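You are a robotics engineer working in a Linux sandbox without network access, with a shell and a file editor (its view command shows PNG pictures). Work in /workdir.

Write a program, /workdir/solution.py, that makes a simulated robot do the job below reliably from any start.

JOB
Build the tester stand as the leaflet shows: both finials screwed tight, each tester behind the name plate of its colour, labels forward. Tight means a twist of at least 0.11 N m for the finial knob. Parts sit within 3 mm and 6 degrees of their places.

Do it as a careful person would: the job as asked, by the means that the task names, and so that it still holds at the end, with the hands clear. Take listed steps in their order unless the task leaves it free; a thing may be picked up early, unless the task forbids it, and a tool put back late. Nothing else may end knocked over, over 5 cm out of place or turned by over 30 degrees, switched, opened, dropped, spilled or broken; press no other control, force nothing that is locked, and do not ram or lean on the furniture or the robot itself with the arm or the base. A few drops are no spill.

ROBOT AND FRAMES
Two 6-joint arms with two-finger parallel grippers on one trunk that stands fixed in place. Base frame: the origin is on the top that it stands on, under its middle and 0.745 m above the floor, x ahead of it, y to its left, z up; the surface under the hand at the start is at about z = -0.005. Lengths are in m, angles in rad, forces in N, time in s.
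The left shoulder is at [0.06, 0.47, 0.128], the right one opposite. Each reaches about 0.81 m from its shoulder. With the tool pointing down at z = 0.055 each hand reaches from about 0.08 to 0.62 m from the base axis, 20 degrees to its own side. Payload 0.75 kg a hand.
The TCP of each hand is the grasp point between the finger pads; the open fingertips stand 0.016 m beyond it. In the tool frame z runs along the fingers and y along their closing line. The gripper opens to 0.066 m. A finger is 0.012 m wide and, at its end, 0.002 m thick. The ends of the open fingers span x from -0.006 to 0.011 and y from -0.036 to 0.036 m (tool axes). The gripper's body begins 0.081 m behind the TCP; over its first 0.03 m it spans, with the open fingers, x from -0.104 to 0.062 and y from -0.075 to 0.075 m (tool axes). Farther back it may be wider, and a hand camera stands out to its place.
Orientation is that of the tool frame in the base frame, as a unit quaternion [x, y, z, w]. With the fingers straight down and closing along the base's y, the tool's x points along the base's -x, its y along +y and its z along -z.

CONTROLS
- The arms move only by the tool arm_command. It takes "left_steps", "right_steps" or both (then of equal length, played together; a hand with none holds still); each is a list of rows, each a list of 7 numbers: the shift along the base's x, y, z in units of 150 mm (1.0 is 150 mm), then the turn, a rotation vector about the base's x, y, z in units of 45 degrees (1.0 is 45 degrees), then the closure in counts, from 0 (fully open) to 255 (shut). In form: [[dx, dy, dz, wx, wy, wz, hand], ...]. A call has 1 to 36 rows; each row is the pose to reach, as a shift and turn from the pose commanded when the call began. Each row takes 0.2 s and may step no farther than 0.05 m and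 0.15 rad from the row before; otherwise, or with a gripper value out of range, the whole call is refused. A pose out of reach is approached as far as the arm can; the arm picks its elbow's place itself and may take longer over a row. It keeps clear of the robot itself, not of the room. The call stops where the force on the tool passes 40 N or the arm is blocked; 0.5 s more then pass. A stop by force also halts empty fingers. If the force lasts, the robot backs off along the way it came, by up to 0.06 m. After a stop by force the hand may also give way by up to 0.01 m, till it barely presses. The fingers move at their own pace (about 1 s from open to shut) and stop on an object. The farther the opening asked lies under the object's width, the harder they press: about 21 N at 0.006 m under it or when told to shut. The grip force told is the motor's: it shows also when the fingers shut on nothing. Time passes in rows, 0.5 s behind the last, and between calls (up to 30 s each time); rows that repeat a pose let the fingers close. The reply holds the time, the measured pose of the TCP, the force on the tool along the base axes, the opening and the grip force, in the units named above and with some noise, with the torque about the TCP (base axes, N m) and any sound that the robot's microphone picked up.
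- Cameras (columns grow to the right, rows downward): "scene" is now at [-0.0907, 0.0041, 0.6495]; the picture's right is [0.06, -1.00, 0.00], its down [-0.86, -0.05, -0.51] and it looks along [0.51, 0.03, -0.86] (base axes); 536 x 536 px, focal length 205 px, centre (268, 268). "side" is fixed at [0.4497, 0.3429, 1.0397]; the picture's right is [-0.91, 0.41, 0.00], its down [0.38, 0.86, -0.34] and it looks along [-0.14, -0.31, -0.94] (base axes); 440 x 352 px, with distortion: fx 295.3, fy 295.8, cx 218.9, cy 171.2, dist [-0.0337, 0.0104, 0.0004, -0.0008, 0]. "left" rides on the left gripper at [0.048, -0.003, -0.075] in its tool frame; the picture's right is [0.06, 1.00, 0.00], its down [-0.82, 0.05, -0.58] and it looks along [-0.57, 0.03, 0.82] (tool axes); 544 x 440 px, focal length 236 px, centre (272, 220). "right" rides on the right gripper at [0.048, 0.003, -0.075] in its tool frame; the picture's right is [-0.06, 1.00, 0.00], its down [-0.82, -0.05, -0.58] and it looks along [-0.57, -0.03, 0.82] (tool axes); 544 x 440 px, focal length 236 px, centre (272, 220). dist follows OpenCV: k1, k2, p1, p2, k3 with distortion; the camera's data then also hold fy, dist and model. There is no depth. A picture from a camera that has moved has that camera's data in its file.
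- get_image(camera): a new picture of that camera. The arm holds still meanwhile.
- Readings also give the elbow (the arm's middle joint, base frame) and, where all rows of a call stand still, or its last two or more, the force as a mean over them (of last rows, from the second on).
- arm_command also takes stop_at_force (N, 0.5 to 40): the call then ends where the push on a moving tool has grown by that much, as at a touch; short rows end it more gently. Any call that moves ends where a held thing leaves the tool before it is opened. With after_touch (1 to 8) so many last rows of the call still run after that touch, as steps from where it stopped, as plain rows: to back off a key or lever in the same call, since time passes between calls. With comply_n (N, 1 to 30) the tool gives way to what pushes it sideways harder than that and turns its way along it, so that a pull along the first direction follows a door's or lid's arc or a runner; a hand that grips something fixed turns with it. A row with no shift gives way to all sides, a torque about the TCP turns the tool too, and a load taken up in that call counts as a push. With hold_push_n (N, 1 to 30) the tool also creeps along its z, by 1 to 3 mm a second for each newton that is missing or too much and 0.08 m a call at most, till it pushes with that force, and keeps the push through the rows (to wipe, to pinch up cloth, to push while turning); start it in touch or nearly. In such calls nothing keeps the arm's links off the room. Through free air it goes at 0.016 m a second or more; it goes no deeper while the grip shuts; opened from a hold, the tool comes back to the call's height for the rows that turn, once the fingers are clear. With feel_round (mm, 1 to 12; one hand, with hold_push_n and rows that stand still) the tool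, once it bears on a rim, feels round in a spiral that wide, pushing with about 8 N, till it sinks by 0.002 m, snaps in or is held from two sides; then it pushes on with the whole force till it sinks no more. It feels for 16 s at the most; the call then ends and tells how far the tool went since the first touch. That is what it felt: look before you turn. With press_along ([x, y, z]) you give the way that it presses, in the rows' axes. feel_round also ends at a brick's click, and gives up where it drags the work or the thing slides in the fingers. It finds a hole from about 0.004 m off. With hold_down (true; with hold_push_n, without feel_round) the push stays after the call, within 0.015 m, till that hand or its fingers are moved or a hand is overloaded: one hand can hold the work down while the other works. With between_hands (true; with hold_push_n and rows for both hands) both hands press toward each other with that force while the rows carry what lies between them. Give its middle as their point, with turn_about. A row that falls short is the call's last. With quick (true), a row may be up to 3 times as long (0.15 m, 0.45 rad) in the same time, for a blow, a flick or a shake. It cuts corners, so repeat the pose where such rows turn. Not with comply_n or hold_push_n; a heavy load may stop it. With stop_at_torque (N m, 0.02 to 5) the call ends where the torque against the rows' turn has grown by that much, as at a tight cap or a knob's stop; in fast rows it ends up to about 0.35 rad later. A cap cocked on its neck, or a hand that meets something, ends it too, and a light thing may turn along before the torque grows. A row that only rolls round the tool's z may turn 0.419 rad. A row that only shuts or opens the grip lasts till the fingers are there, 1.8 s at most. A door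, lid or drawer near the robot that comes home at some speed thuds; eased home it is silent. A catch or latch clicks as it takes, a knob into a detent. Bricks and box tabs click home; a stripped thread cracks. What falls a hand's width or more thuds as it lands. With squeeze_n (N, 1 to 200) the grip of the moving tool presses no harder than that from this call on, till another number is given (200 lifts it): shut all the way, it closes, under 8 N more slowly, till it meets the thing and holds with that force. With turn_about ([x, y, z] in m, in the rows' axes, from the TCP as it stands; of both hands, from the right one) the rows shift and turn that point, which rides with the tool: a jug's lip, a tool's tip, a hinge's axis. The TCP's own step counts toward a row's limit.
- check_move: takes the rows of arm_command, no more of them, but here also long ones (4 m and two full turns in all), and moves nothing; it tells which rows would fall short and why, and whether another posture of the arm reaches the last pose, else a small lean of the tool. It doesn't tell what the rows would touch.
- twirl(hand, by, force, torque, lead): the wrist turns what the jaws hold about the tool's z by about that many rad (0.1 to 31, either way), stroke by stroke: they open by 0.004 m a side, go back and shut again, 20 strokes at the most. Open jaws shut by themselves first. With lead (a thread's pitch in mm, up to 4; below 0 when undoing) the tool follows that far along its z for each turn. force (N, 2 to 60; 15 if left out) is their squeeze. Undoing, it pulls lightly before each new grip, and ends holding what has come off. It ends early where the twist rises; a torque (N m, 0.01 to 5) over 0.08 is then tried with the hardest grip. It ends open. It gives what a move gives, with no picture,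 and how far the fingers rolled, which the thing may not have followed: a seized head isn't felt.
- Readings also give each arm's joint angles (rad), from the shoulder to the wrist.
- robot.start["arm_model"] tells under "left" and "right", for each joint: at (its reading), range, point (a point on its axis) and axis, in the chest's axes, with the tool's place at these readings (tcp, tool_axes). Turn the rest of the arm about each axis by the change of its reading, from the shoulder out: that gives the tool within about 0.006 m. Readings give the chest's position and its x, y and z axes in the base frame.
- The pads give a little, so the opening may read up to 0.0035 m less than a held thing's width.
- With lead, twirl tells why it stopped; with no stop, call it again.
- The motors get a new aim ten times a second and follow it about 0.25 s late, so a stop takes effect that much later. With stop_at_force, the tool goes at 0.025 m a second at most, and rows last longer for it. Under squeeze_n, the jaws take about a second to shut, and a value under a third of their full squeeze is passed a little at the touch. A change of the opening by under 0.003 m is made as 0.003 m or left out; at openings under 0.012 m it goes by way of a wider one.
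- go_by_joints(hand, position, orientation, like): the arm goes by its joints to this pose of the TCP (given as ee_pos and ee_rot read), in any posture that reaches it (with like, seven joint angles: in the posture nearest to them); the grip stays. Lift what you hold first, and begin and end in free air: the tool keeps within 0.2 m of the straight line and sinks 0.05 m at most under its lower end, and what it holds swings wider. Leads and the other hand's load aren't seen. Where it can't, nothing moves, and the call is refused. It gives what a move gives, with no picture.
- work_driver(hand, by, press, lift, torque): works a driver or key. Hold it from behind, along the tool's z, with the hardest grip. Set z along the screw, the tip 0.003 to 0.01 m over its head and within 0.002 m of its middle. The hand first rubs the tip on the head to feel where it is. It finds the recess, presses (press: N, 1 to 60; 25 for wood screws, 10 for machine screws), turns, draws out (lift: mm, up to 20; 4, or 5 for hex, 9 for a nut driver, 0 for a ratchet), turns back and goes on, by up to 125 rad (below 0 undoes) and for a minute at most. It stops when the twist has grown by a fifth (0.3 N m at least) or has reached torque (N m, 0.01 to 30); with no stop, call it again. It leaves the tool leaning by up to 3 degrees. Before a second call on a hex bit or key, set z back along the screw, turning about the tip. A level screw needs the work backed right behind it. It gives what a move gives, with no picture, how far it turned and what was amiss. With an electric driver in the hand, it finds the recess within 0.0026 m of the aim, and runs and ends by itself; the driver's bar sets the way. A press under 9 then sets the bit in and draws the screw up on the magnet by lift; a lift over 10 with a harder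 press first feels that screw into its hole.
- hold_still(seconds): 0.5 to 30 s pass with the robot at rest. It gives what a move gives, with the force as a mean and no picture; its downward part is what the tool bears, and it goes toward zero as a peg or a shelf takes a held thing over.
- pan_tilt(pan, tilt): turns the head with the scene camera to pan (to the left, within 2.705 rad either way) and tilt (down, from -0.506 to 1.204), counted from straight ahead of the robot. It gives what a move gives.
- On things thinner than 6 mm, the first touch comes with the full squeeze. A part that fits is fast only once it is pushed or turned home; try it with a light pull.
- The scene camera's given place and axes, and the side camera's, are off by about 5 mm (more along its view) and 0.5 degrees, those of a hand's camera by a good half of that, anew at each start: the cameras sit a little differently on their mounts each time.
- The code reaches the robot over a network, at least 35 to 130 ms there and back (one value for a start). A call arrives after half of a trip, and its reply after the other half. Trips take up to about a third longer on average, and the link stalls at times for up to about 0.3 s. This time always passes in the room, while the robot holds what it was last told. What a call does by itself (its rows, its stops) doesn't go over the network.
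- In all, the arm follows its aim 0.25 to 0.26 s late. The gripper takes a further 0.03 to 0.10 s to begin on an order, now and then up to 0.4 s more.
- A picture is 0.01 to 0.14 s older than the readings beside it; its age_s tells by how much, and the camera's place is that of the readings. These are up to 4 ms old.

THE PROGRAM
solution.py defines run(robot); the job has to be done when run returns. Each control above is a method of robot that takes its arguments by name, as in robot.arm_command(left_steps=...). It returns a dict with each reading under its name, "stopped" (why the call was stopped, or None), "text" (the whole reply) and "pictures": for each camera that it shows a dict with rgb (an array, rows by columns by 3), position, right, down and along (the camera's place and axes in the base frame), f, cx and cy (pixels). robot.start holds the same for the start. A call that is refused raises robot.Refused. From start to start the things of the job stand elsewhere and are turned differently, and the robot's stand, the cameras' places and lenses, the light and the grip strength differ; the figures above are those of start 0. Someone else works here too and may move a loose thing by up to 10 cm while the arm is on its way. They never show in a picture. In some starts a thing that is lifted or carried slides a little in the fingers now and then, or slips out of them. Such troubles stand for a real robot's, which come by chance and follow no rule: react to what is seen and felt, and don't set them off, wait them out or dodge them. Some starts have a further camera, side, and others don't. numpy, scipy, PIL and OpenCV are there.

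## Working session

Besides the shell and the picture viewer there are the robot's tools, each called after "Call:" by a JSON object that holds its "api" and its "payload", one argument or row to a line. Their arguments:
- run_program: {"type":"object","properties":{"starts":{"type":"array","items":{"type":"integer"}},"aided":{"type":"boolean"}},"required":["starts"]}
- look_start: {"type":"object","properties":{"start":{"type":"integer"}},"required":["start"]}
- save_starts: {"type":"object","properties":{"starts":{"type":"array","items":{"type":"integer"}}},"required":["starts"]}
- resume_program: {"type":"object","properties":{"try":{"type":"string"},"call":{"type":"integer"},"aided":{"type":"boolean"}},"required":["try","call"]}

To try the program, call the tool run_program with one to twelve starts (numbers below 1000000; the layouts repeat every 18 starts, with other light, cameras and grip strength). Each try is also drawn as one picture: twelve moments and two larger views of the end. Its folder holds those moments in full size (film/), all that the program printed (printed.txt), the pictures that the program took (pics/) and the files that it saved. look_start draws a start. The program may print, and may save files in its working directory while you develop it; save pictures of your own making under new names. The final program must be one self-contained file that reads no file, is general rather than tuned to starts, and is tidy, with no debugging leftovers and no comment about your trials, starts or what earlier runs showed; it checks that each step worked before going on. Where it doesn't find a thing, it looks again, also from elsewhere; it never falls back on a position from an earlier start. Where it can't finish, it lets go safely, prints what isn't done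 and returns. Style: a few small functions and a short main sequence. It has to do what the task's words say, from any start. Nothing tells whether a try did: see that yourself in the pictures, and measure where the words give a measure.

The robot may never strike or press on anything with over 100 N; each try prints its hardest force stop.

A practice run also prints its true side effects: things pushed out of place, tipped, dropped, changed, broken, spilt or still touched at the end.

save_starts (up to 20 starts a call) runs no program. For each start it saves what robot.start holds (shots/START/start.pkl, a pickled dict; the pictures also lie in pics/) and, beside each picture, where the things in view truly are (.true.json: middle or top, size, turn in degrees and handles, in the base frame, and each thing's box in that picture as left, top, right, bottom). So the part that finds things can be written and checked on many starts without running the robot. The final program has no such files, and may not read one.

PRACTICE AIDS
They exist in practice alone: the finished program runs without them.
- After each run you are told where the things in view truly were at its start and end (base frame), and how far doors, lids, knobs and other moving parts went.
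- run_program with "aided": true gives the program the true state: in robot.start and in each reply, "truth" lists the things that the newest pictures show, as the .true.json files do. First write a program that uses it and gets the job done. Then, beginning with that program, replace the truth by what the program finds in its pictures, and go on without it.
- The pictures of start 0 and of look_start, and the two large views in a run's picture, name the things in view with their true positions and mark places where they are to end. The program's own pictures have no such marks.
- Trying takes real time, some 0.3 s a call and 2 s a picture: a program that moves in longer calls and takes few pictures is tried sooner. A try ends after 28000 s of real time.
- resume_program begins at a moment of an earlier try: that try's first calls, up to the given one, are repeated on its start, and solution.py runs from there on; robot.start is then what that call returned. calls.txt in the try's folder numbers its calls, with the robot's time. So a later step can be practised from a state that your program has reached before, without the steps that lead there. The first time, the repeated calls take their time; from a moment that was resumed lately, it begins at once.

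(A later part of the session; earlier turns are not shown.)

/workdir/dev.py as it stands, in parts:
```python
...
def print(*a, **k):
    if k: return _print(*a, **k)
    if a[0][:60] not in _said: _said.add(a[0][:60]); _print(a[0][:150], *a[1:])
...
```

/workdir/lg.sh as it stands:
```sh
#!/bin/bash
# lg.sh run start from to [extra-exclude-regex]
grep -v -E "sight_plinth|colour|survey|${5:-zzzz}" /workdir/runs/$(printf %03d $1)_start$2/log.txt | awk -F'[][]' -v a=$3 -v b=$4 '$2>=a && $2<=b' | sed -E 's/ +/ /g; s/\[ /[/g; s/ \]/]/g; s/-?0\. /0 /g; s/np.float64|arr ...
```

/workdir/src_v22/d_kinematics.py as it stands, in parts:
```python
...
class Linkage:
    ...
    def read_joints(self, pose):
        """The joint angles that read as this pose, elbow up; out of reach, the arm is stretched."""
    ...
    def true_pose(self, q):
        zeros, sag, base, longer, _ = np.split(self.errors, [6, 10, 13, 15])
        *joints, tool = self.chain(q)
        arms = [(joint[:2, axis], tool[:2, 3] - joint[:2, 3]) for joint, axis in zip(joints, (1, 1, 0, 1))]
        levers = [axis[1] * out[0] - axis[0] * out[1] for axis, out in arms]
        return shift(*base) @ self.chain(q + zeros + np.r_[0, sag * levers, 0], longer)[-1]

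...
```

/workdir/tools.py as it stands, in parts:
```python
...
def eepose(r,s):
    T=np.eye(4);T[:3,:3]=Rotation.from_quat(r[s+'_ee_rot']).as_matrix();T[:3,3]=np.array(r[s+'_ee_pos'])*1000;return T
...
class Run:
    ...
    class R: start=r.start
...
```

Call:
{"api": "run_program", "payload": {
  "starts": [18,21,25,27,29,31,32,33,34,35],
  "aided": true
}}

```text
start 18: the program ran to its end; ended at 2545 s after 1163 calls; force stops 0; side effects: none; picture: runs/023_start18/film.png
truly, at the start (base frame, m): display plinth middle [0.223, 0.002, 0.006], turned 82.0 degrees; riser middle [0.313, 0.385, 0.022], turned -102.0 degrees; display post middle [0.394, -0.207, 0.093], turned -93.0 degrees; display post middle [0.387, -0.357, 0.093], turned -93.0 degrees; header card middle [0.397, 0.286, 0.03], turned -90.0 degrees; name plate middle [0.25, 0.214, 0.008], turned -90.0 degrees; tester middle [0.249, -0.316, 0.048], turned -58.0 degrees; name plate middle [0.185, 0.246, 0.008], turned -90.0 degrees; tester middle [0.319, -0.204, 0.048], turned -68.0 degrees; name plate middle [0.251, 0.358, 0.008], turned -90.0 degrees; tester middle [0.312, -0.354, 0.048], turned -83.0 degrees; name plate middle [0.186, 0.326, 0.008], turned -90.0 degrees; tester middle [0.326, -0.262, 0.048], turned -8.0 degrees; name plate middle [0.25, 0.286, 0.008], turned -90.0 degrees; tester middle [0.253, -0.236, 0.048], turned -108.0 degrees; blotter cup middle [0.477, -0.317, 0.005], turned 87.0 degrees
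truly, at the end (base frame, m): display plinth middle [0.224, 0.005, 0.006], turned 82.0 degrees; riser middle [0.2, 0.009, 0.033], turned 82.0 degrees; display post middle [0.139, -0.097, 0.095], turned 82.0 degrees; display post middle [0.171, 0.128, 0.095], turned 82.0 degrees; header card middle [0.155, 0.015, 0.137], turned 82.0 degrees; name plate middle [0.284, -0.079, 0.026], turned 82.0 degrees; tester middle [0.251, -0.075, 0.05], turned 83.0 degrees; name plate middle [0.295, -0.005, 0.026], turned 82.0 degrees; tester middle [0.261, 0.001, 0.05], turned 80.0 degrees; name plate middle [0.306, 0.069, 0.026], turned 82.0 degrees; tester middle [0.272, 0.074, 0.05], turned 80.0 degrees; tester middle [0.183, -0.053, 0.079], turned 84.0 degrees; name plate middle [0.228, 0.07, 0.055], turned 82.0 degrees; tester middle [0.201, 0.073, 0.079], turned 80.0 degrees; blotter cup middle [0.192, 0.01, 0.082], turned -33.0 degrees; finial knob middle [0.171, 0.13, 0.196], turned 144.0 degrees
Trouble: the left arm did not get there (stopped in row 10 (left hand): the held thing left the tool; the commanded pose is now the measured one).
Trouble: the left arm did not get there (stopped in row 7 (left hand): the held thing left the tool; the commanded pose is now the measured one).
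The stand is built.

start 21: the program ran to its end; ended at 2233 s after 999 calls; force stops 0; side effects: none; picture: runs/023_start21/film.png
truly, at the start (base frame, m): display plinth middle [0.325, 0.065, 0.012], turned -151.0 degrees; riser middle [0.37, 0.366, 0.028], turned -84.0 degrees; display post middle [0.447, -0.135, 0.099], turned -84.0 degrees; display post middle [0.464, -0.284, 0.099], turned -84.0 degrees; header card middle [0.442, 0.374, 0.036], turned -84.0 degrees; name plate middle [0.303, 0.286, 0.014], turned -84.0 degrees; tester middle [0.325, -0.284, 0.054], turned -83.0 degrees; name plate middle [0.235, 0.311, 0.014], turned -84.0 degrees; tester middle [0.372, -0.143, 0.054], turned -59.0 degrees; name plate middle [0.288, 0.429, 0.014], turned -84.0 degrees; tester middle [0.408, -0.32, 0.054], turned 46.0 degrees; name plate middle [0.227, 0.391, 0.014], turned -84.0 degrees; tester middle [0.381, -0.218, 0.054], turned -114.0 degrees; name plate middle [0.296, 0.358, 0.014], turned -84.0 degrees; tester middle [0.312, -0.185, 0.054], turned -99.0 degrees; blotter cup middle [0.334, -0.361, 0.043], turned 88.0 degrees
truly, at the end (base frame, m): display plinth middle [0.207, 0.058, 0.012], turned -120.0 degrees; riser middle [0.228, 0.047, 0.039], turned -120.0 degrees; display post middle [0.323, 0.121, 0.101], turned -121.0 degrees; display post middle [0.212, -0.074, 0.101], turned 59.0 degrees; header card middle [0.267, 0.023, 0.153], turned -120.0 degrees; name plate middle [0.181, 0.158, 0.032], turned -120.0 degrees; tester middle [0.211, 0.142, 0.056], turned -118.0 degrees; name plate middle [0.144, 0.093, 0.032], turned -120.0 degrees; tester middle [0.175, 0.077, 0.056], turned -118.0 degrees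; name plate middle [0.107, 0.028, 0.032], turned -120.0 degrees; tester middle [0.137, 0.012, 0.056], turned -117.0 degrees; name plate middle [0.243, 0.112, 0.061], turned -120.0 degrees; tester middle [0.267, 0.099, 0.085], turned -119.0 degrees; name plate middle [0.18, 0.001, 0.061], turned -120.0 degrees; tester middle [0.204, -0.012, 0.085], turned -119.0 degrees; blotter cup middle [0.236, 0.043, 0.088], turned 44.0 degrees
The stand is built.

start 25: the program ran to its end; ended at 2836 s after 1273 calls; force stops 0; side effects: none; picture: runs/023_start25/film.png
truly, at the start (base frame, m): display plinth middle [0.373, -0.039, 0.008], turned -81.0 degrees; riser middle [0.369, 0.295, 0.024], turned -73.0 degrees; display post middle [0.49, -0.236, 0.094], turned -84.0 degrees; display post middle [0.505, -0.385, 0.094], turned -84.0 degrees; header card middle [0.44, 0.282, 0.032], turned -77.0 degrees; name plate middle [0.312, 0.18, 0.01], turned -77.0 degrees; tester middle [0.362, -0.364, 0.05], turned -49.0 degrees; name plate middle [0.242, 0.196, 0.01], turned -77.0 degrees; tester middle [0.415, -0.244, 0.05], turned -59.0 degrees; name plate middle [0.28, 0.32, 0.01], turned -77.0 degrees; tester middle [0.431, -0.406, 0.05], turned 155.0 degrees; name plate middle [0.224, 0.274, 0.01], turned -77.0 degrees; tester middle [0.411, -0.323, 0.05], turned -79.0 degrees; name plate middle [0.296, 0.25, 0.01], turned -77.0 degrees; tester middle [0.354, -0.285, 0.05], turned -99.0 degrees; blotter cup middle [0.345, -0.507, 0.007], turned 6.0 degrees
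truly, at the end (base frame, m): display plinth middle [0.23, -0.027, 0.008], turned -80.0 degrees; riser middle [0.255, -0.022, 0.035], turned -80.0 degrees; display post middle [0.28, 0.095, 0.096], turned -81.0 degrees; display post middle [0.318, -0.126, 0.096], turned -81.0 degrees; header card middle [0.299, -0.015, 0.149], turned -80.0 degrees; name plate middle [0.146, 0.034, 0.028], turned -80.0 degrees; tester middle [0.181, 0.041, 0.052], turned -79.0 degrees; name plate middle [0.159, -0.04, 0.028], turned -80.0 degrees; tester middle [0.194, -0.033, 0.052], turned -79.0 degrees; name plate middle [0.172, -0.113, 0.028], turned -81.0 degrees; tester middle [0.206, -0.107, 0.052], turned -79.0 degrees; name plate middle [0.225, 0.037, 0.057], turned -81.0 degrees; tester middle [0.252, 0.042, 0.081], turned -80.0 degrees; name plate middle [0.247, -0.089, 0.057], turned -80.0 degrees; tester middle [0.274, -0.084, 0.081], turned -79.0 degrees; blotter cup middle [0.263, -0.02, 0.084], turned 163.0 degrees
Trouble: the left arm did not get there (stopped in row 6 (left hand): the held thing left the tool; the commanded pose is now the measured one).
Trouble: the finial of the right post has slid up between the fingers.
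The stand is built.

start 27: the program ran to its end; ended at 2471 s after 1066 calls; force stops 0; side effects: none; picture: runs/023_start27/film.png
truly, at the start (base frame, m): display plinth middle [0.279, -0.041, 0.011], turned -79.0 degrees; riser middle [0.321, 0.256, 0.027], turned -88.0 degrees; display post middle [0.461, -0.232, 0.097], turned -87.0 degrees; display post middle [0.469, -0.382, 0.097], turned -87.0 degrees; header card middle [0.393, 0.258, 0.035], turned -88.0 degrees; name plate middle [0.248, 0.181, 0.013], turned -88.0 degrees; tester middle [0.344, -0.374, 0.053], turned -85.0 degrees; name plate middle [0.182, 0.212, 0.013], turned -88.0 degrees; tester middle [0.372, -0.241, 0.053], turned 66.0 degrees; name plate middle [0.244, 0.325, 0.013], turned -88.0 degrees; tester middle [0.394, -0.386, 0.053], turned -77.0 degrees; name plate middle [0.18, 0.292, 0.013], turned -88.0 degrees; tester middle [0.39, -0.311, 0.053], turned -117.0 degrees; name plate middle [0.246, 0.253, 0.013], turned -88.0 degrees; tester middle [0.323, -0.275, 0.053], turned -102.0 degrees; blotter cup middle [0.435, -0.488, 0.01], turned 8.0 degrees
truly, at the end (base frame, m): display plinth middle [0.216, -0.016, 0.011], turned -85.0 degrees; riser middle [0.242, -0.014, 0.038], turned -85.0 degrees; display post middle [0.276, 0.101, 0.099], turned -85.0 degrees; display post middle [0.296, -0.122, 0.099], turned -86.0 degrees; header card middle [0.286, -0.01, 0.152], turned -85.0 degrees; name plate middle [0.138, 0.052, 0.031], turned -85.0 degrees; tester middle [0.344, -0.374, 0.053], turned -85.0 degrees; name plate middle [0.145, -0.023, 0.031], turned -85.0 degrees; tester middle [0.372, -0.241, 0.053], turned 66.0 degrees; name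 plate middle [0.15, -0.098, 0.031], turned -85.0 degrees; tester middle [0.394, -0.386, 0.053], turned -77.0 degrees; name plate middle [0.217, 0.047, 0.06], turned -85.0 degrees; tester middle [0.244, 0.05, 0.084], turned -84.0 degrees; name plate middle [0.228, -0.079, 0.06], turned -85.0 degrees; tester middle [0.323, -0.275, 0.053], turned -102.0 degrees; blotter cup middle [0.435, -0.488, 0.01], turned 8.0 degrees
Trouble: the pink plate sits too far askew in the fingers.
Trouble: no hand can bring the blotter cup to its place.
CRASH _Enough(['blotter cup', 'purple tester'])

start 29: the program ran to its end; ended at 2380 s after 1112 calls; force stops 0; side effects: none; picture: runs/023_start29/film.png
truly, at the start (base frame, m): display plinth middle [0.31, 0.027, 0.009], turned -90.0 degrees; riser middle [0.356, 0.368, 0.025], turned -97.0 degrees; display post middle [0.436, -0.167, 0.095], turned -83.0 degrees; display post middle [0.456, -0.316, 0.095], turned -83.0 degrees; header card middle [0.44, 0.334, 0.033], turned -81.0 degrees; name plate middle [0.305, 0.24, 0.011], turned -81.0 degrees; tester middle [0.322, -0.314, 0.051], turned -47.0 degrees; name plate middle [0.236, 0.262, 0.011], turned -81.0 degrees; tester middle [0.362, -0.177, 0.051], turned -58.0 degrees; name plate middle [0.283, 0.383, 0.011], turned -81.0 degrees; tester middle [0.381, -0.326, 0.051], turned -73.0 degrees; name plate middle [0.224, 0.341, 0.011], turned -81.0 degrees; tester middle [0.372, -0.251, 0.051], turned -113.0 degrees; name plate middle [0.294, 0.311, 0.011], turned -81.0 degrees; tester middle [0.302, -0.22, 0.051], turned -98.0 degrees; blotter cup middle [0.289, -0.449, 0.008], turned -169.0 degrees
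truly, at the end (base frame, m): display plinth middle [0.189, 0.016, 0.009], turned -91.0 degrees; riser middle [0.215, 0.016, 0.036], turned -91.0 degrees; display post middle [0.258, -0.097, 0.097], turned 89.0 degrees; display post middle [0.26, 0.127, 0.097], turned 89.0 degrees; header card middle [0.259, 0.015, 0.15], turned -91.0 degrees; name plate middle [0.118, 0.091, 0.029], turned -91.0 degrees; tester middle [0.154, 0.091, 0.053], turned -90.0 degrees; name plate middle [0.117, 0.016, 0.029], turned -91.0 degrees; tester middle [0.153, 0.017, 0.053], turned -90.0 degrees; name plate middle [0.116, -0.059, 0.029], turned -91.0 degrees; tester middle [0.151, -0.058, 0.053], turned -90.0 degrees; name plate middle [0.196, 0.079, 0.058], turned -91.0 degrees; tester middle [0.223, 0.08, 0.082], turned -89.0 degrees; name plate middle [0.195, -0.048, 0.058], turned -91.0 degrees; tester middle [0.222, -0.048, 0.082], turned -90.0 degrees; blotter cup middle [0.223, 0.015, 0.085], turned -104.0 degrees
The stand is built.

start 31: the program ran to its end; ended at 2513 s after 1096 calls; force stops 0; side effects: none; picture: runs/023_start31/film.png
truly, at the start (base frame, m): display plinth middle [0.277, -0.029, 0.012], turned -90.0 degrees; riser middle [0.326, 0.345, 0.028], turned -73.0 degrees; display post middle [0.415, -0.232, 0.099], turned -91.0 degrees; display post middle [0.412, -0.382, 0.099], turned -91.0 degrees; header card middle [0.39, 0.321, 0.036], turned -73.0 degrees; name plate middle [0.27, 0.21, 0.014], turned -73.0 degrees; tester middle [0.273, -0.344, 0.054], turned -56.0 degrees; name plate middle [0.199, 0.222, 0.014], turned -73.0 degrees; tester middle [0.34, -0.231, 0.054], turned -66.0 degrees; name plate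 middle [0.229, 0.348, 0.014], turned -73.0 degrees; tester middle [0.337, -0.381, 0.054], turned -81.0 degrees; name plate middle [0.176, 0.299, 0.014], turned -73.0 degrees; tester middle [0.358, -0.313, 0.054], turned 169.0 degrees; name plate middle [0.249, 0.279, 0.014], turned -73.0 degrees; tester middle [0.256, -0.264, 0.054], turned 92.0 degrees; blotter cup middle [0.504, -0.424, 0.011], turned 89.0 degrees
truly, at the end (base frame, m): display plinth middle [0.217, -0.002, 0.012], turned -89.0 degrees; riser middle [0.242, -0.002, 0.039], turned -89.0 degrees; display post middle [0.285, 0.11, 0.101], turned -90.0 degrees; display post middle [0.288, -0.113, 0.101], turned -90.0 degrees; header card middle [0.286, -0.002, 0.153], turned -89.0 degrees; name plate middle [0.144, 0.072, 0.032], turned -90.0 degrees; tester middle [0.179, 0.073, 0.056], turned -86.0 degrees; name plate middle [0.145, -0.003, 0.032], turned -89.0 degrees; tester middle [0.18, -0.002, 0.056], turned -86.0 degrees; name plate middle [0.145, -0.078, 0.032], turned -89.0 degrees; tester middle [0.181, -0.077, 0.056], turned -89.0 degrees; name plate middle [0.222, 0.062, 0.061], turned -89.0 degrees; tester middle [0.249, 0.062, 0.085], turned -91.0 degrees; name plate middle [0.224, -0.065, 0.061], turned -89.0 degrees; tester middle [0.251, -0.066, 0.085], turned -89.0 degrees; blotter cup middle [0.25, -0.001, 0.088], turned 109.0 degrees
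Trouble: the green plate is not where it should be.
Trouble: the left arm did not get there (stopped in row 8 (left hand): the held thing left the tool; the commanded pose is now the measured one).
The stand is built.

start 32: the program ran to its end; ended at 2356 s after 1098 calls; force stops 0; side effects: none; picture: runs/023_start32/film.png
truly, at the start (base frame, m): display plinth middle [0.373, -0.003, 0.014], turned 6.0 degrees; riser middle [0.373, 0.297, 0.03], turned 91.0 degrees; display post middle [0.453, -0.192, 0.1], turned -88.0 degrees; display post middle [0.457, -0.342, 0.1], turned -88.0 degrees; header card middle [0.463, 0.27, 0.038], turned -88.0 degrees; name plate middle [0.318, 0.193, 0.016], turned -88.0 degrees; tester middle [0.317, -0.311, 0.056], turned -53.0 degrees; name plate middle [0.252, 0.223, 0.016], turned -88.0 degrees; tester middle [0.378, -0.194, 0.056], turned -63.0 degrees; name plate middle [0.314, 0.337, 0.016], turned -88.0 degrees; tester middle [0.383, -0.344, 0.056], turned -78.0 degrees; name plate middle [0.25, 0.303, 0.016], turned -88.0 degrees; tester middle [0.369, -0.262, 0.056], turned 55.0 degrees; name plate middle [0.316, 0.265, 0.016], turned -88.0 degrees; tester middle [0.314, -0.231, 0.056], turned -103.0 degrees; blotter cup middle [0.547, -0.253, 0.013], turned -84.0 degrees
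truly, at the end (base frame, m): display plinth middle [0.218, 0.039, 0.014], turned 7.0 degrees; riser middle [0.215, 0.064, 0.041], turned 7.0 degrees; display post middle [0.321, 0.121, 0.102], turned 6.0 degrees; display post middle [0.099, 0.095, 0.102], turned 6.0 degrees; header card middle [0.21, 0.108, 0.155], turned 7.0 degrees; name plate middle [0.152, -0.042, 0.034], turned 7.0 degrees; tester middle [0.148, -0.006, 0.058], turned 5.0 degrees; name plate middle [0.226, -0.033, 0.034], turned 7.0 degrees; tester middle [0.223, 0.002, 0.058], turned 8.0 degrees; name plate middle [0.301, -0.024, 0.034], turned 7.0 degrees; tester middle [0.297, 0.011, 0.058], turned 9.0 degrees; name plate middle [0.153, 0.037, 0.063], turned 7.0 degrees; tester middle [0.15, 0.065, 0.087], turned 6.0 degrees; name plate middle [0.28, 0.052, 0.063], turned 7.0 degrees; tester middle [0.278, 0.08, 0.087], turned 6.0 degrees; blotter cup middle [0.215, 0.072, 0.09], turned -20.0 degrees
The stand is built.

start 33: the program did not end by itself; ended at 137 s after 53 calls; force stops 0; side effects: none; picture: runs/023_start33/film.png
truly, at the start (base frame, m): display plinth middle [0.298, 0.049, 0.015], turned 166.0 degrees; riser middle [0.375, 0.316, 0.031], turned -96.0 degrees; display post middle [0.417, -0.175, 0.102], turned -91.0 degrees; display post middle [0.416, -0.325, 0.102], turned -91.0 degrees; header card middle [0.447, 0.309, 0.039], turned -96.0 degrees; name plate middle [0.293, 0.253, 0.017], turned -96.0 degrees; tester middle [0.276, -0.288, 0.057], turned -56.0 degrees; name plate middle [0.232, 0.292, 0.017], turned -96.0 degrees; tester middle [0.342, -0.174, 0.057], turned -66.0 degrees; name plate middle [0.308, 0.396, 0.017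], turned -96.0 degrees; tester middle [0.341, -0.324, 0.057], turned -81.0 degrees; name plate middle [0.24, 0.371, 0.017], turned -96.0 degrees; tester middle [0.341, -0.249, 0.057], turned -121.0 degrees; name plate middle [0.301, 0.324, 0.017], turned -96.0 degrees; tester middle [0.277, -0.208, 0.057], turned -106.0 degrees; blotter cup middle [0.446, -0.082, 0.014], turned -47.0 degrees
truly, at the end (base frame, m): display plinth middle [0.298, 0.049, 0.015], turned 166.0 degrees; riser middle [0.375, 0.316, 0.031], turned -96.0 degrees; display post middle [0.417, -0.175, 0.102], turned -91.0 degrees; display post middle [0.416, -0.325, 0.102], turned -91.0 degrees; header card middle [0.447, 0.309, 0.039], turned -96.0 degrees; name plate middle [0.293, 0.253, 0.017], turned -96.0 degrees; tester middle [0.276, -0.288, 0.057], turned -56.0 degrees; name plate middle [0.232, 0.292, 0.017], turned -96.0 degrees; tester middle [0.342, -0.174, 0.057], turned -66.0 degrees; name plate middle [0.308, 0.396, 0.017], turned -96.0 degrees; tester middle [0.341, -0.324, 0.057], turned -81.0 degrees; name plate middle [0.24, 0.371, 0.017], turned -96.0 degrees; tester middle [0.341, -0.249, 0.057], turned -121.0 degrees; name plate middle [0.301, 0.324, 0.017], turned -96.0 degrees; tester middle [0.277, -0.208, 0.057], turned -106.0 degrees; blotter cup middle [0.446, -0.082, 0.014], turned -47.0 degrees

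start 34: the program ran to its end; ended at 2366 s after 1074 calls; force stops 0; side effects: none; picture: runs/023_start34/film.png
truly, at the start (base frame, m): display plinth middle [0.305, 0.036, 0.006], turned -88.0 degrees; riser middle [0.376, 0.351, 0.022], turned -95.0 degrees; display post middle [0.455, -0.187, 0.093], turned -95.0 degrees; display post middle [0.441, -0.337, 0.093], turned -95.0 degrees; header card middle [0.468, 0.327, 0.03], turned -89.0 degrees; name plate middle [0.322, 0.252, 0.008], turned -89.0 degrees; tester middle [0.305, -0.288, 0.048], turned -60.0 degrees; name plate middle [0.257, 0.283, 0.008], turned -89.0 degrees; tester middle [0.375, -0.172, 0.048], turned -61.0 degrees; name plate middle [0.32, 0.396, 0.008], turned -89.0 degrees; tester middle [0.366, -0.329, 0.048], turned -85.0 degrees; name plate middle [0.255, 0.363, 0.008], turned -89.0 degrees; tester middle [0.373, -0.255, 0.048], turned -125.0 degrees; name plate middle [0.321, 0.324, 0.008], turned -89.0 degrees; tester middle [0.312, -0.209, 0.048], turned -110.0 degrees; blotter cup middle [0.461, -0.086, 0.005], turned -5.0 degrees
truly, at the end (base frame, m): display plinth middle [0.211, 0.047, 0.006], turned -108.0 degrees; riser middle [0.235, 0.039, 0.033], turned -108.0 degrees; display post middle [0.313, 0.131, 0.095], turned -109.0 degrees; display post middle [0.243, -0.082, 0.095], turned 71.0 degrees; header card middle [0.278, 0.025, 0.147], turned -108.0 degrees; name plate middle [0.166, 0.14, 0.026], turned -108.0 degrees; tester middle [0.199, 0.13, 0.05], turned -107.0 degrees; name plate middle [0.142, 0.069, 0.026], turned -108.0 degrees; tester middle [0.176, 0.059, 0.05], turned -106.0 degrees; name plate middle [0.119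, -0.002, 0.026], turned -108.0 degrees; tester middle [0.152, -0.013, 0.05], turned -106.0 degrees; name plate middle [0.237, 0.106, 0.055], turned -108.0 degrees; tester middle [0.263, 0.097, 0.079], turned -107.0 degrees; name plate middle [0.197, -0.016, 0.055], turned -108.0 degrees; tester middle [0.223, -0.023, 0.079], turned -109.0 degrees; blotter cup middle [0.243, 0.038, 0.082], turned -146.0 degrees
Trouble: the riser is not where it should be.
The stand is built.

start 35: the program ran to its end; ended at 2384 s after 1103 calls; force stops 0; side effects: none; picture: runs/023_start35/film.png
truly, at the start (base frame, m): display plinth middle [0.33, 0.005, 0.008], turned -87.0 degrees; riser middle [0.377, 0.292, 0.024], turned -87.0 degrees; display post middle [0.468, -0.206, 0.095], turned -94.0 degrees; display post middle [0.458, -0.356, 0.095], turned -94.0 degrees; header card middle [0.449, 0.296, 0.032], turned -87.0 degrees; name plate middle [0.306, 0.216, 0.01], turned -87.0 degrees; tester middle [0.321, -0.311, 0.05], turned -59.0 degrees; name plate middle [0.24, 0.245, 0.01], turned -87.0 degrees; tester middle [0.393, -0.201, 0.05], turned -69.0 degrees; name plate middle [0.298, 0.36, 0.01], turned -87.0 degrees; tester middle [0.383, -0.351, 0.05], turned -84.0 degrees; name plate middle [0.235, 0.324, 0.01], turned -87.0 degrees; tester middle [0.388, -0.276, 0.05], turned -124.0 degrees; name plate middle [0.302, 0.288, 0.01], turned -87.0 degrees; tester middle [0.328, -0.241, 0.05], turned 39.0 degrees; blotter cup middle [0.483, -0.263, 0.053], turned -145.0 degrees
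truly, at the end (base frame, m): display plinth middle [0.218, -0.006, 0.008], turned -87.0 degrees; riser middle [0.244, -0.004, 0.035], turned -86.0 degrees; display post middle [0.281, 0.11, 0.097], turned -87.0 degrees; display post middle [0.295, -0.113, 0.097], turned -88.0 degrees; header card middle [0.288, -0.001, 0.149], turned -87.0 degrees; name plate middle [0.142, 0.065, 0.028], turned -87.0 degrees; tester middle [0.177, 0.067, 0.052], turned -85.0 degrees; name plate middle [0.146, -0.011, 0.028], turned -87.0 degrees; tester middle [0.181, -0.008, 0.052], turned -83.0 degrees; name plate middle [0.152, -0.086, 0.028], turned -86.0 degrees; tester middle [0.186, -0.082, 0.052], turned -85.0 degrees; name plate middle [0.22, 0.058, 0.057], turned -87.0 degrees; tester middle [0.248, 0.06, 0.081], turned -84.0 degrees; name plate middle [0.228, -0.069, 0.057], turned -86.0 degrees; tester middle [0.255, -0.067, 0.081], turned -84.0 degrees; blotter cup middle [0.252, -0.002, 0.084], turned -141.0 degrees
Trouble: the right arm did not get there (stopped in row 6 (right hand): the held thing left the tool; the commanded pose is now the measured one).
The stand is built.
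```

```bash
cd /workdir; cat o1.txt; ls -la runs/023_start33 | head -20; tail -5 runs/023_start33/calls.txt; cat runs/023_start33/printed.txt | tail; tail -25 runs/023_start33/log.txt | cut -c1-200; for k in 18 21 25 27 29 31 32 34 35; do tail -1 runs/023_start$k/log.txt; done
```

```text
0 fin right post r-25w24k0.1>268,106 | blue plate l15w40k0.4>294,-8 r-15w40k0.1 | blotter cup r-115w30k0.4>380,-47 l55w30k0.1 44s
3 plinth [189.  73.] 119 | plinth [205.  49.] 119 | fin left post r0w24k0.1>90,-80 | fin right post r0w24k0.4>249,30 | blotter cup r25w30k0.3>60,-160 l25w30k0.1 | purple tester r25w30k0.3>372,-143 l40w30k0.1 108s
7 plinth [213. -39.] -75 | fin left post r-25w24k0.1>60,160 | purple plate l15w40k0.4>143,-57 r-15w40k0.1 | green plate l15w40k0.4 r-15w40k0.1 52s
9 plinth [223. -13.] -85 | fin left post r-25w24k0.1>40,160 | green plate l15w40k0.4 r15w40k0.1 47s
total 1120
drwxr-xr-x  4 agent agent    4096 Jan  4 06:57 .
drwxr-xr-x 62 agent agent    4096 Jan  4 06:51 ..
-rw-r--r--  1 agent agent    1122 Jan  1  1970 calls.txt
drwxr-xr-x  2 agent agent    4096 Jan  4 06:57 film
-rw-r--r--  1 agent agent 1031580 Jan  1  1970 film.png
-rw-r--r--  1 agent agent    2036 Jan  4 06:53 log.txt
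drwxr-xr-x  2 agent agent    4096 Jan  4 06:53 pics
-rw-r--r--  1 agent agent       0 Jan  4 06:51 printed.txt
-rw-r--r--  1 agent agent   88528 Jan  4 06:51 solution.py
49 128.4 s arm_command
50 128.5 s get_image
51 131.7 s arm_command
52 131.8 s get_image
53 137.1 s arm_command
[8] fit 12 sight_plinth PLINTH q 0.78 n 484 moved [ 0.34  1.22 -6.98  1.75 -1.32 -1.79]
[10] fit 13 sight_plinth PLINTH q 0.80 n 500 moved [ 6.78  2.17  1.26  0.19 -0.48  0.07]
[12] fit 14 sight_plinth PLINTH q 0.74 n 491 moved [-0.99  2.78 -0.99  0.56 -0.21 -0.  ]
[14] fit 15 sight_plinth PLINTH q 0.80 n 500 moved [ 0.14 -0.78  0.79 -0.18 -0.02 -0.12]
[17] fit 16 sight_plinth PLINTH q 0.81 n 448 moved [-0.35  0.38  0.16 -0.11 -0.18  0.05]
[19] fit 17 sight_plinth PLINTH q 0.78 n 471 moved [ 0.3  -0.06 -0.27 -0.03 -0.06  0.01]
[21] fit 18 sight_plinth PLINTH q 0.75 n 287 moved [ 0.86 -0.42 -0.72 -0.11 -0.01  0.  ]
[23] fit 19 sight_plinth PLINTH q 0.68 n 353 moved [ 1.38 -0.13 -0.55  0.09 -0.1   0.1 ]
[25] fit 20 sight_plinth PLINTH q 0.77 n 312 moved [ 1.49 -0.37 -0.42 -0.1  -0.07  0.12]
[27] fit 21 sight_plinth PLINTH q 0.63 n 306 moved [ 1.12  0.6  -0.21  0.09 -0.04  0.09]
[30] fit 22 sight_plinth PLINTH q 0.82 n 471 moved [-5.1   0.16  2.6  -0.23  1.01  1.32]
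[32] fit 23 sight_plinth PLINTH q 0.80 n 484 moved [-0.1   1.84  2.92  0.41  0.64  0.16]
[34] fit 24 sight_plinth PLINTH q 0.79 n 500 moved [ 0.26  0.11  0.25 -0.21 -0.15  0.01]
[36] fit 25 sight_plinth PLINTH q 0.81 n 456 moved [ 0.39  0.25 -0.09  0.09  0.17 -0.01]
[38] fit 26 sight_plinth PLINTH q 0.83 n 500 moved [-0.29 -0.06  0.58 -0.1   0.11  0.07]
[40] fit 27 sight_plinth PLINTH q 0.79 n 498 moved [-0.01  0.06 -0.04 -0.    0.23  0.07]
[42] fit 28 sight_plinth PLINTH q 0.76 n 458 moved [-0.31  1.3  -0.26 -0.09  0.    0.09]
[44] fit 29 sight_plinth PLINTH q 0.72 n 183 moved [-0.55  2.54 -1.67  0.23  0.08 -0.01]
[46] fit 30 sight_plinth PLINTH q 0.61 n 48 moved [-1.73 -0.6   0.61 -0.03 -0.03  0.4 ]
[48] fit 31 sight_plinth PLINTH q 0.70 n 374 moved [-1.14  0.91  0.83  0.09  0.12  0.03]
[50] fit 32 sight_plinth PLINTH q 0.00 n 0 moved [ 0.  0.  0.  0. -0.  0.]
[52] fit 33 sight_plinth PLINTH q 0.73 n 94 moved [ 2.25  2.06 -2.26  0.39  0.05 -0.13]
[53] calibration [0.1 0.3 0.3 0.2 0.1 0.2 0.2 0.2 0.3 0.2 0.4 0.1 0.2 0.2 0.3 0.2 0.3 0.2 0.2]
[1163] END cpu 235 wall 3423 sim 2545 pics 245
[999] END cpu 207 wall 3035 sim 2232 pics 198
[1273] END cpu 280 wall 3621 sim 2836 pics 269
[1066] END cpu 246 wall 3256 sim 2471 pics 249
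[1112] END cpu 262 wall 3293 sim 2380 pics 228
[1096] END cpu 237 wall 3321 sim 2513 pics 242
[1098] END cpu 289 wall 3352 sim 2356 pics 231
[1074] END cpu 295 wall 3346 sim 2366 pics 218
[1103] END cpu 225 wall 3197 sim 2384 pics 237
```

```bash
cat /sys/fs/cgroup/memory.events /sys/fs/cgroup/memory.max /sys/fs/cgroup/memory.peak 2>&1; dmesg 2>&1 | tail -5; free -m; df -h /workdir | tail -1; du -sh /workdir/runs
```

```text
cat: /sys/fs/cgroup/memory.events: No such file or directory
cat: /sys/fs/cgroup/memory.max: No such file or directory
cat: /sys/fs/cgroup/memory.peak: No such file or directory
bash: line 465: dmesg: command not found
               total        used        free      shared  buff/cache   available
Mem:            3984         369        3489          13         364        3615
Swap:              0           0           0
/dev/vda        252G  4.3G   77G   6% /
2.8G	/workdir/runs
```

```bash
cd /workdir && for k in 18 25 27 31 34 35; do echo "== $k"; grep -E "TROUBLE|STOCK|INSPECTED|SURVEY" runs/023_start$k/log.txt | sed 's/; the commanded pose is now the measured one//; s/np.float64//g; s/array//g' | cut -c1-220; done
```

```text
== 18
[60] INSPECTED blotter cup True
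[60] SURVEY missing [] finials [(([ 379., -286.,    4.]), (1.0)), (([ 173., -268.,    6.]), (1.0))]
[457] TROUBLE the left arm did not get there (stopped in row 10 (left hand): the held thing left the tool) ['carry_out', 'transfer', 'screw_tight', 'roll', 'command']
[499] STOCK lost ['finial of the right post']
[499] STOCK missing []
[603] TROUBLE the left arm did not get there (stopped in row 7 (left hand): the held thing left the tool) ['carry_out', 'transfer', 'screw_tight', 'roll', 'command']
[645] STOCK lost ['finial of the right post']
[645] STOCK missing []
[1163] STOCK lost []
[1163] STOCK missing []
== 25
[57] INSPECTED blotter cup True
[57] SURVEY missing [] finials [(([ 288., -319.,    5.]), (1.0)), (([ 330., -219.,    5.]), (1.0))]
[387] TROUBLE the left arm did not get there (stopped in row 6 (left hand): the held thing left the tool) ['carry_out', 'transfer', 'screw_tight', 'roll', 'command']
[429] STOCK lost ['finial of the left post']
[429] STOCK missing []
[470] TROUBLE the finial of the right post has slid up between the fingers ['assemble', 'bring', 'carry_out', 'transfer', 'start_thread']
[522] STOCK lost []
[522] STOCK missing []
[1273] STOCK lost []
[1273] STOCK missing []
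== 27
[60] INSPECTED blotter cup True
[60] SURVEY missing [] finials [(([ 280., -302.,    7.]), (1.0)), (([ 242., -254.,   10.]), (1.0))]
[757] TROUBLE the pink plate sits too far askew in the fingers ['assemble', 'bring', 'carry_out', 'transfer', 'insert']
[761] TROUBLE the pink plate sits too far askew in the fingers ['assemble', 'bring', 'carry_out', 'transfer', 'insert']
[814] STOCK lost ['pink plate']
[814] STOCK missing []
[928] TROUBLE no hand can bring the blotter cup to its place ['<module>', 'run', 'run', 'assemble', 'bring']
[963] STOCK lost []
[963] STOCK missing []
[963] TROUBLE no hand can bring the blotter cup to its place ['<module>', 'run', 'run', 'assemble', 'bring']
[997] STOCK lost []
[997] STOCK missing []
[997] TROUBLE no hand can bring the blotter cup to its place ['<module>', 'run', 'run', 'assemble', 'bring']
[1032] STOCK lost []
[1032] STOCK missing []
[1032] TROUBLE no hand can bring the blotter cup to its place ['<module>', 'run', 'run', 'assemble', 'bring']
[1066] STOCK lost []
[1066] STOCK missing []
[1066] TROUBLE no hand can bring the blotter cup to its place ['<module>', 'run', 'run', 'assemble', 'bring']
== 31
[58] INSPECTED blotter cup True
[58] SURVEY missing [] finials [(([ 285., -206.,    9.]), (1.0)), (([ 223., -217.,    9.]), (1.0))]
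[588] TROUBLE the green plate is not where it should be ['assemble', 'bring', 'carry_out', 'grasp', 'check_resting']
[627] STOCK lost ['green plate']
[627] STOCK missing []
[791] TROUBLE the left arm did not get there (stopped in row 8 (left hand): the held thing left the tool) ['carry_out', 'transfer', 'slide', 'follow', 'command']
[840] STOCK lost ['blue tester']
[840] STOCK missing []
[1096] STOCK lost []
[1096] STOCK missing []
== 34
[59] INSPECTED blotter cup True
[59] SURVEY missing [] finials [(([ 236., -174.,    5.]), (1.0)), (([ 236., -127.,    5.]), (1.0))]
[136] TROUBLE the riser is not where it should be ['assemble', 'bring', 'carry_out', 'grasp', 'check_resting']
[175] STOCK lost ['riser']
[175] STOCK missing []
[1074] STOCK lost []
[1074] STOCK missing []
== 35
[53] SURVEY missing [] finials [(([ 327., -167.,    7.]), (1.0)), (([ 230., -369.,    7.]), (1.0))]
[87] TROUBLE the right arm did not get there (stopped in row 6 (right hand): the held thing left the tool) ['transfer', 'insert', 'travel', 'follow', 'command']
[131] STOCK lost ['finial of the left post']
[131] STOCK missing []
[1103] STOCK lost []
[1103] STOCK missing []
```

```bash
cd /workdir; cat > t33.py <<'EOF'
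# t33.py run start arm from to [ref]: per call tool pose (true), width, force, torque
from tools import *
r=Run(*sys.argv[1:3]);s=sys.argv[3];K=r.links[s=='right'];ref=None
for n in range(int(sys.argv[4]),int(sys.argv[5])+1):
    c=r.calls[n-1]
    if s+'_steps' not in c['args']: continue
    q=K.read_joints(eepose(c['r'],s));P=K.true_pose(q);R=c['r']
    if ref is None: ref=P[:3,3];print('ref',ref)
    print(n,'/'.join(w[:9] for w in c['who'][-4:-1]),(P[:3,3]-ref).round(1),(P[:2,2]*57.3).round(1),'q6 %.2f w %.1f'%(q[5],R[s+'_gripper_width']*1000),R[s+'_contact_force'],R[s+'_ft_torque'][2],(R['stopped'] or '')[30:60])
EOF
python3 t33.py 23 18 left 436 460 | sed -E 's/ +/ /g; s/\[ /[/g'; python3 t33.py 23 18 left 578 606 | sed -E 's/ +/ /g; s/\[ /[/g';  W=200 ./lg.sh 23 25 290 470 "fit |sink|label|twist"
```

```text
ref [174.81 129. 218.2 ]
436 approach/slide/follow [0. 0. 0.] [-0.2 -0. ] q6 -2.80 w 23.8 [4.4, -9.5, 0.6] 0.01 
437 start_thr/slide/follow [-0.1 0.7 0.1] [-0. -1.7] q6 -2.80 w 23.8 [2.5, -6.5, 8.0] 0.03 
438 transfer/start_thr/roll [0.3 1.8 -1.1] [0.2 -1.7] q6 -0.01 w 23.8 [1.3, -5.4, 4.1] 0.08 
439 transfer/start_thr/roll [0.4 2.2 -1.9] [-0.3 -1.7] q6 2.79 w 23.4 [0.3, -1.4, -0.1] 0.08 
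440 start_thr/slide/follow [-0.6 1.5 -2.1] [-0.8 0.2] q6 2.80 w 23.4 [0.2, 2.6, -11.3] 0.08 
441 post_foll/slide/follow [-4.2 -0.1 -1.8] [-1. 1.] q6 2.79 w 23.4 [-0.4, 5.9, -11.6] -0.06 
443 post_foll/slide/follow [2.7 2.9 -1.2] [-1. 0.7] q6 2.82 w 23.4 [3.1, -10.6, -10.9] 0.06 
445 start_thr/slide/follow [1.2 3.9 -1.4] [-0.3 -0. ] q6 2.80 w 23.4 [5.0, -8.7, -0.1] -0.03 
446 transfer/screw_tig/set_finge [-2.8 3.6 0.4] [-0.7 -0.2] q6 2.80 w 41.3 [3.1, -4.9, 1.0] -0.04 
447 screw_tig/twist_aft/roll [-4. 2.5 0.7] [-0.3 -0.6] q6 -0.07 w 41.3 [2.4, -5.9, 2.6] -0.04 
448 screw_tig/twist_aft/roll [-4.4 4.4 1.5] [-0.4 -0.1] q6 -2.80 w 41.3 [-0.1, -1.0, 0.0] -0.02 
449 screw_tig/slide/follow [1.2 -2.3 -0.4] [-0.6 0.5] q6 -2.80 w 41.3 [-3.0, 4.5, -3.0] 0.05 
450 approach/slide/follow [4.2 -6.8 -4.8] [-0.1 -0.9] q6 -2.79 w 41.3 [-0.6, -0.6, 1.4] 0.01 
451 approach/slide/follow [3.3 -6. -9.5] [-0.2 -0.7] q6 -2.79 w 41.3 [-0.9, 0.1, 1.6] 0.06 
452 transfer/screw_tig/set_finge [2.7 -5.7 -9.6] [-0.4 -0.6] q6 -2.79 w 20.7 [-1.0, 1.0, 0.3] 0.04 
453 <genexpr>/twist_aft/roll [2.9 -6.4 -9.7] [-0.3 -0.8] q6 -2.71 w 20.7 [0.4, -3.5, 4.6] 0.06 
454 <genexpr>/twist_aft/roll [2.8 -6.6 -9.7] [-0.3 -0.8] q6 -2.65 w 19.9 [-1.5, -1.3, -0.6] 0.09 
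455 <genexpr>/twist_aft/roll [2.7 -6.6 -9.8] [-0.4 -0.8] q6 -2.61 w 19.9 [0.0, -2.6, 1.4] 0.08 
456 <genexpr>/twist_aft/roll [2.3 -6.4 -9.9] [-0.3 -0.7] q6 -2.55 w 19.9 [-0.9, 1.4, 0.7] 0.07 
457 transfer/screw_tig/roll [-4.6 -6.3 -10.2] [-1.1 -0.3] q6 -1.28 w 0.0 [-1.4, 1.4, -0.3] -0.04 the held thing left the tool;
458 clear_han/let_go/set_finge [-5.1 -6.7 -10.2] [-1.1 -0.5] q6 -1.28 w 16.0 [-1.7, 2.7, -1.3] -0.08 
459 let_go/slide/follow [-3.8 -7.7 41.4] [-1.2 -0.3] q6 -1.29 w 16.0 [-1.8, 5.5, -3.4] -0.05 
460 clear_han/let_go/set_finge [-3.2 -9.3 42.2] [-1. -0.6] q6 -1.29 w 65.9 [-0.6, -0.4, 1.2] 0.06 
ref [185.34 128.5 208.72]
578 transfer/screw_tig/roll [0. 0. 0.] [-0.3 0.9] q6 2.79 w 24.2 [-0.5, -0.4, 0.6] 0.07 
579 transfer/screw_tig/set_finge [-0.9 -0.3 0.1] [-0.5 0.7] q6 2.80 w 42.1 [-0.8, 0.6, 0.1] -0.02 
580 screw_tig/twist_aft/roll [-1.1 0.6 -1.4] [-0.7 1.2] q6 0.01 w 42.1 [-0.9, 1.7, -0.3] -0.09 
581 screw_tig/twist_aft/roll [-0.5 -0.9 -1.5] [-0.6 0.8] q6 -2.79 w 42.1 [1.0, -2.1, 1.4] -0.04 
582 screw_tig/slide/follow [-4.4 -1.4 12.1] [0. -0.] q6 -2.81 w 42.1 [0.0, 0.8, -2.8] -0.07 
583 approach/slide/follow [0.5 0.7 5.2] [0. -0.1] q6 -2.79 w 42.1 [2.0, -5.5, 2.6] 0.07 
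584 approach/slide/follow [-0.7 -0. 4. ] [-0.4 -0.4] q6 -2.79 w 42.1 [1.1, -4.8, 2.3] 0.05 
585 approach/slide/follow [-1.9 -0.4 0.4] [-0.8 -0.6] q6 -2.79 w 42.1 [1.6, -4.5, 1.9] -0.01 
586 transfer/screw_tig/set_finge [-1.7 -0.3 0.5] [-0.6 -0.6] q6 -2.79 w 23.8 [0.6, -4.4, 0.9] 0.03 
587 <genexpr>/twist_aft/roll [-1.8 -0.3 0.4] [-0.7 -0.8] q6 -2.71 w 23.8 [1.4, -6.0, 1.7] 0.08 
588 <genexpr>/twist_aft/roll [-1.9 -0.2 0.4] [-0.8 -0.7] q6 -2.66 w 23.8 [0.4, -4.6, 0.3] 0.09 
589 <genexpr>/twist_aft/roll [-1.9 -0.2 0.4] [-0.8 -0.7] q6 -2.61 w 23.8 [1.0, -4.8, 0.3] 0.1 
590 <genexpr>/twist_aft/roll [-1.9 -0.3 0.4] [-0.8 -0.7] q6 -2.54 w 23.8 [0.6, -3.8, 1.5] 0.07 
591 transfer/screw_tig/roll [-0.8 2.4 0.1] [-0.6 -0.1] q6 0.19 w 23.8 [0.5, 0.1, 0.3] 0.07 
592 transfer/screw_tig/roll [0.3 2.1 0. ] [-0.4 -0.2] q6 1.11 w 23.4 [-0.9, -1.0, 0.6] -0.29 the torque grew by the amount 
593 transfer/screw_tig/set_finge [0.5 2.1 0. ] [-0.4 -0. ] q6 1.10 w 41.3 [-0.2, -0.9, -0.2] -0.08 
594 screw_tig/twist_aft/roll [0.9 2.1 -0.9] [-0.3 -0.1] q6 -2.80 w 41.3 [-0.7, 0.7, -0.2] -0.07 
595 screw_tig/slide/follow [-1.6 -0.4 7.7] [0.3 0.5] q6 -2.81 w 41.3 [-1.4, 4.6, -2.7] -0.03 
596 approach/slide/follow [-1.8 -0.7 4.2] [0.3 0.4] q6 -2.81 w 41.3 [-0.1, -0.2, 1.9] 0.03 
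597 approach/slide/follow [-1.6 0.1 0.5] [0.4 0.5] q6 -2.81 w 41.3 [0.8, -0.9, 2.3] -0.04 
598 transfer/screw_tig/set_finge [-2. 0.2 0.5] [0.4 0.5] q6 -2.81 w 24.2 [-1.0, 0.2, 1.1] 0.04 
599 <genexpr>/twist_aft/roll [-2.1 0.3 0.4] [0.4 0.5] q6 -2.72 w 24.2 [0.5, -3.7, 4.4] 0.19 
600 <genexpr>/twist_aft/roll [-2.6 -0.3 0.1] [0.3 0.5] q6 -2.67 w 23.8 [0.6, -1.7, 1.0] 0.09 
601 <genexpr>/twist_aft/roll [-3. -0.3 0.2] [0.3 0.6] q6 -2.62 w 23.8 [-0.4, -2.0, 1.8] 0.17 
602 <genexpr>/twist_aft/roll [-2.8 -0.2 0.2] [0.3 0.6] q6 -2.56 w 23.4 [0.4, -3.3, 2.5] 0.25 
603 transfer/screw_tig/roll [-14.3 -4.3 1.2] [-0.8 -0. ] q6 -1.65 w 0.0 [-0.7, 0.6, 0.8] -0.07 the held thing left the tool; 
604 clear_han/let_go/set_finge [-14.4 -4.4 1.2] [-0.8 -0. ] q6 -1.65 w 16.0 [-0.3, 0.3, 0.0] -0.04 
605 let_go/slide/follow [-13.7 -5.5 53. ] [-0.8 -0. ] q6 -1.65 w 16.0 [-2.3, 5.6, -3.5] -0.04 
606 clear_han/let_go/set_finge [-13. -5.5 53.6] [-0.7 0.3] q6 -1.65 w 65.9 [-2.9, 5.7, -3.9] 0.0 
[304] stroke 2.79 0.1 [0.69 -0.32 19.92] 23.7
[318] stroke 2.8 0.13 [-0.4 -0.14 18.88] 23.7
[331] stroke 2.79 0.07 [0.59 -0.31 20.02] 24.2
[345] stroke 2.8 0.1 [-0.4 0.38 20.25] 23.7
[359] stroke 2.79 0.12 [0.39 -0.28 19.7] 23.9
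[374] REPLY arm_command stopped in row 12 (left hand): the torque grew by the amount asked; the commanded pose is now the measured one []
[374] stroke 1.7 -0.11 [-0.88 1.15 19.85] 23.7
[387] REPLY arm_command stopped in row 6 (left hand): the held thing left the tool; the commanded pose is now the measured one []
[387] TROUBLE the left arm did not get there (stopped in row 6 (left hand): the held thing left the tool; the commanded pose is now the measured one) ['carry_out', 'transfer', 'screw_tight', 'roll', '
[429] STOCK lost ['finial of the left post']
[429] STOCK missing []
[429] plan finial of the left post 2 2 0.12
[429] move left ((0, 0, 13), 0, 24, 0) 0.05 0.12 [277.69 96.41 186.28] 1.0
[437] at grip [0.24 0.09 0.42 0.14 -0.23 0.09]
[438] gripped finial of the left post 24.2 [0.14 -0.51 -0.7 0.03 -0.21 0.2]
[453] plan finial of the right post 8 2 0.14
[453] move right ((0, 0, 10), 0, 24, 0) 0.07 0.14 [319.26 -122.09 187.13] 1.0
[462] at grip [-0.42 0.07 -0.06 -0.6 0.19 0.03]
[463] gripped finial of the right post 23.7 [-0.33 0.07 -0.86 -0.63 0.08 0.03]
[470] TROUBLE the finial of the right post has slid up between the fingers ['assemble', 'bring', 'carry_out', 'transfer', 'start_thread']
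```

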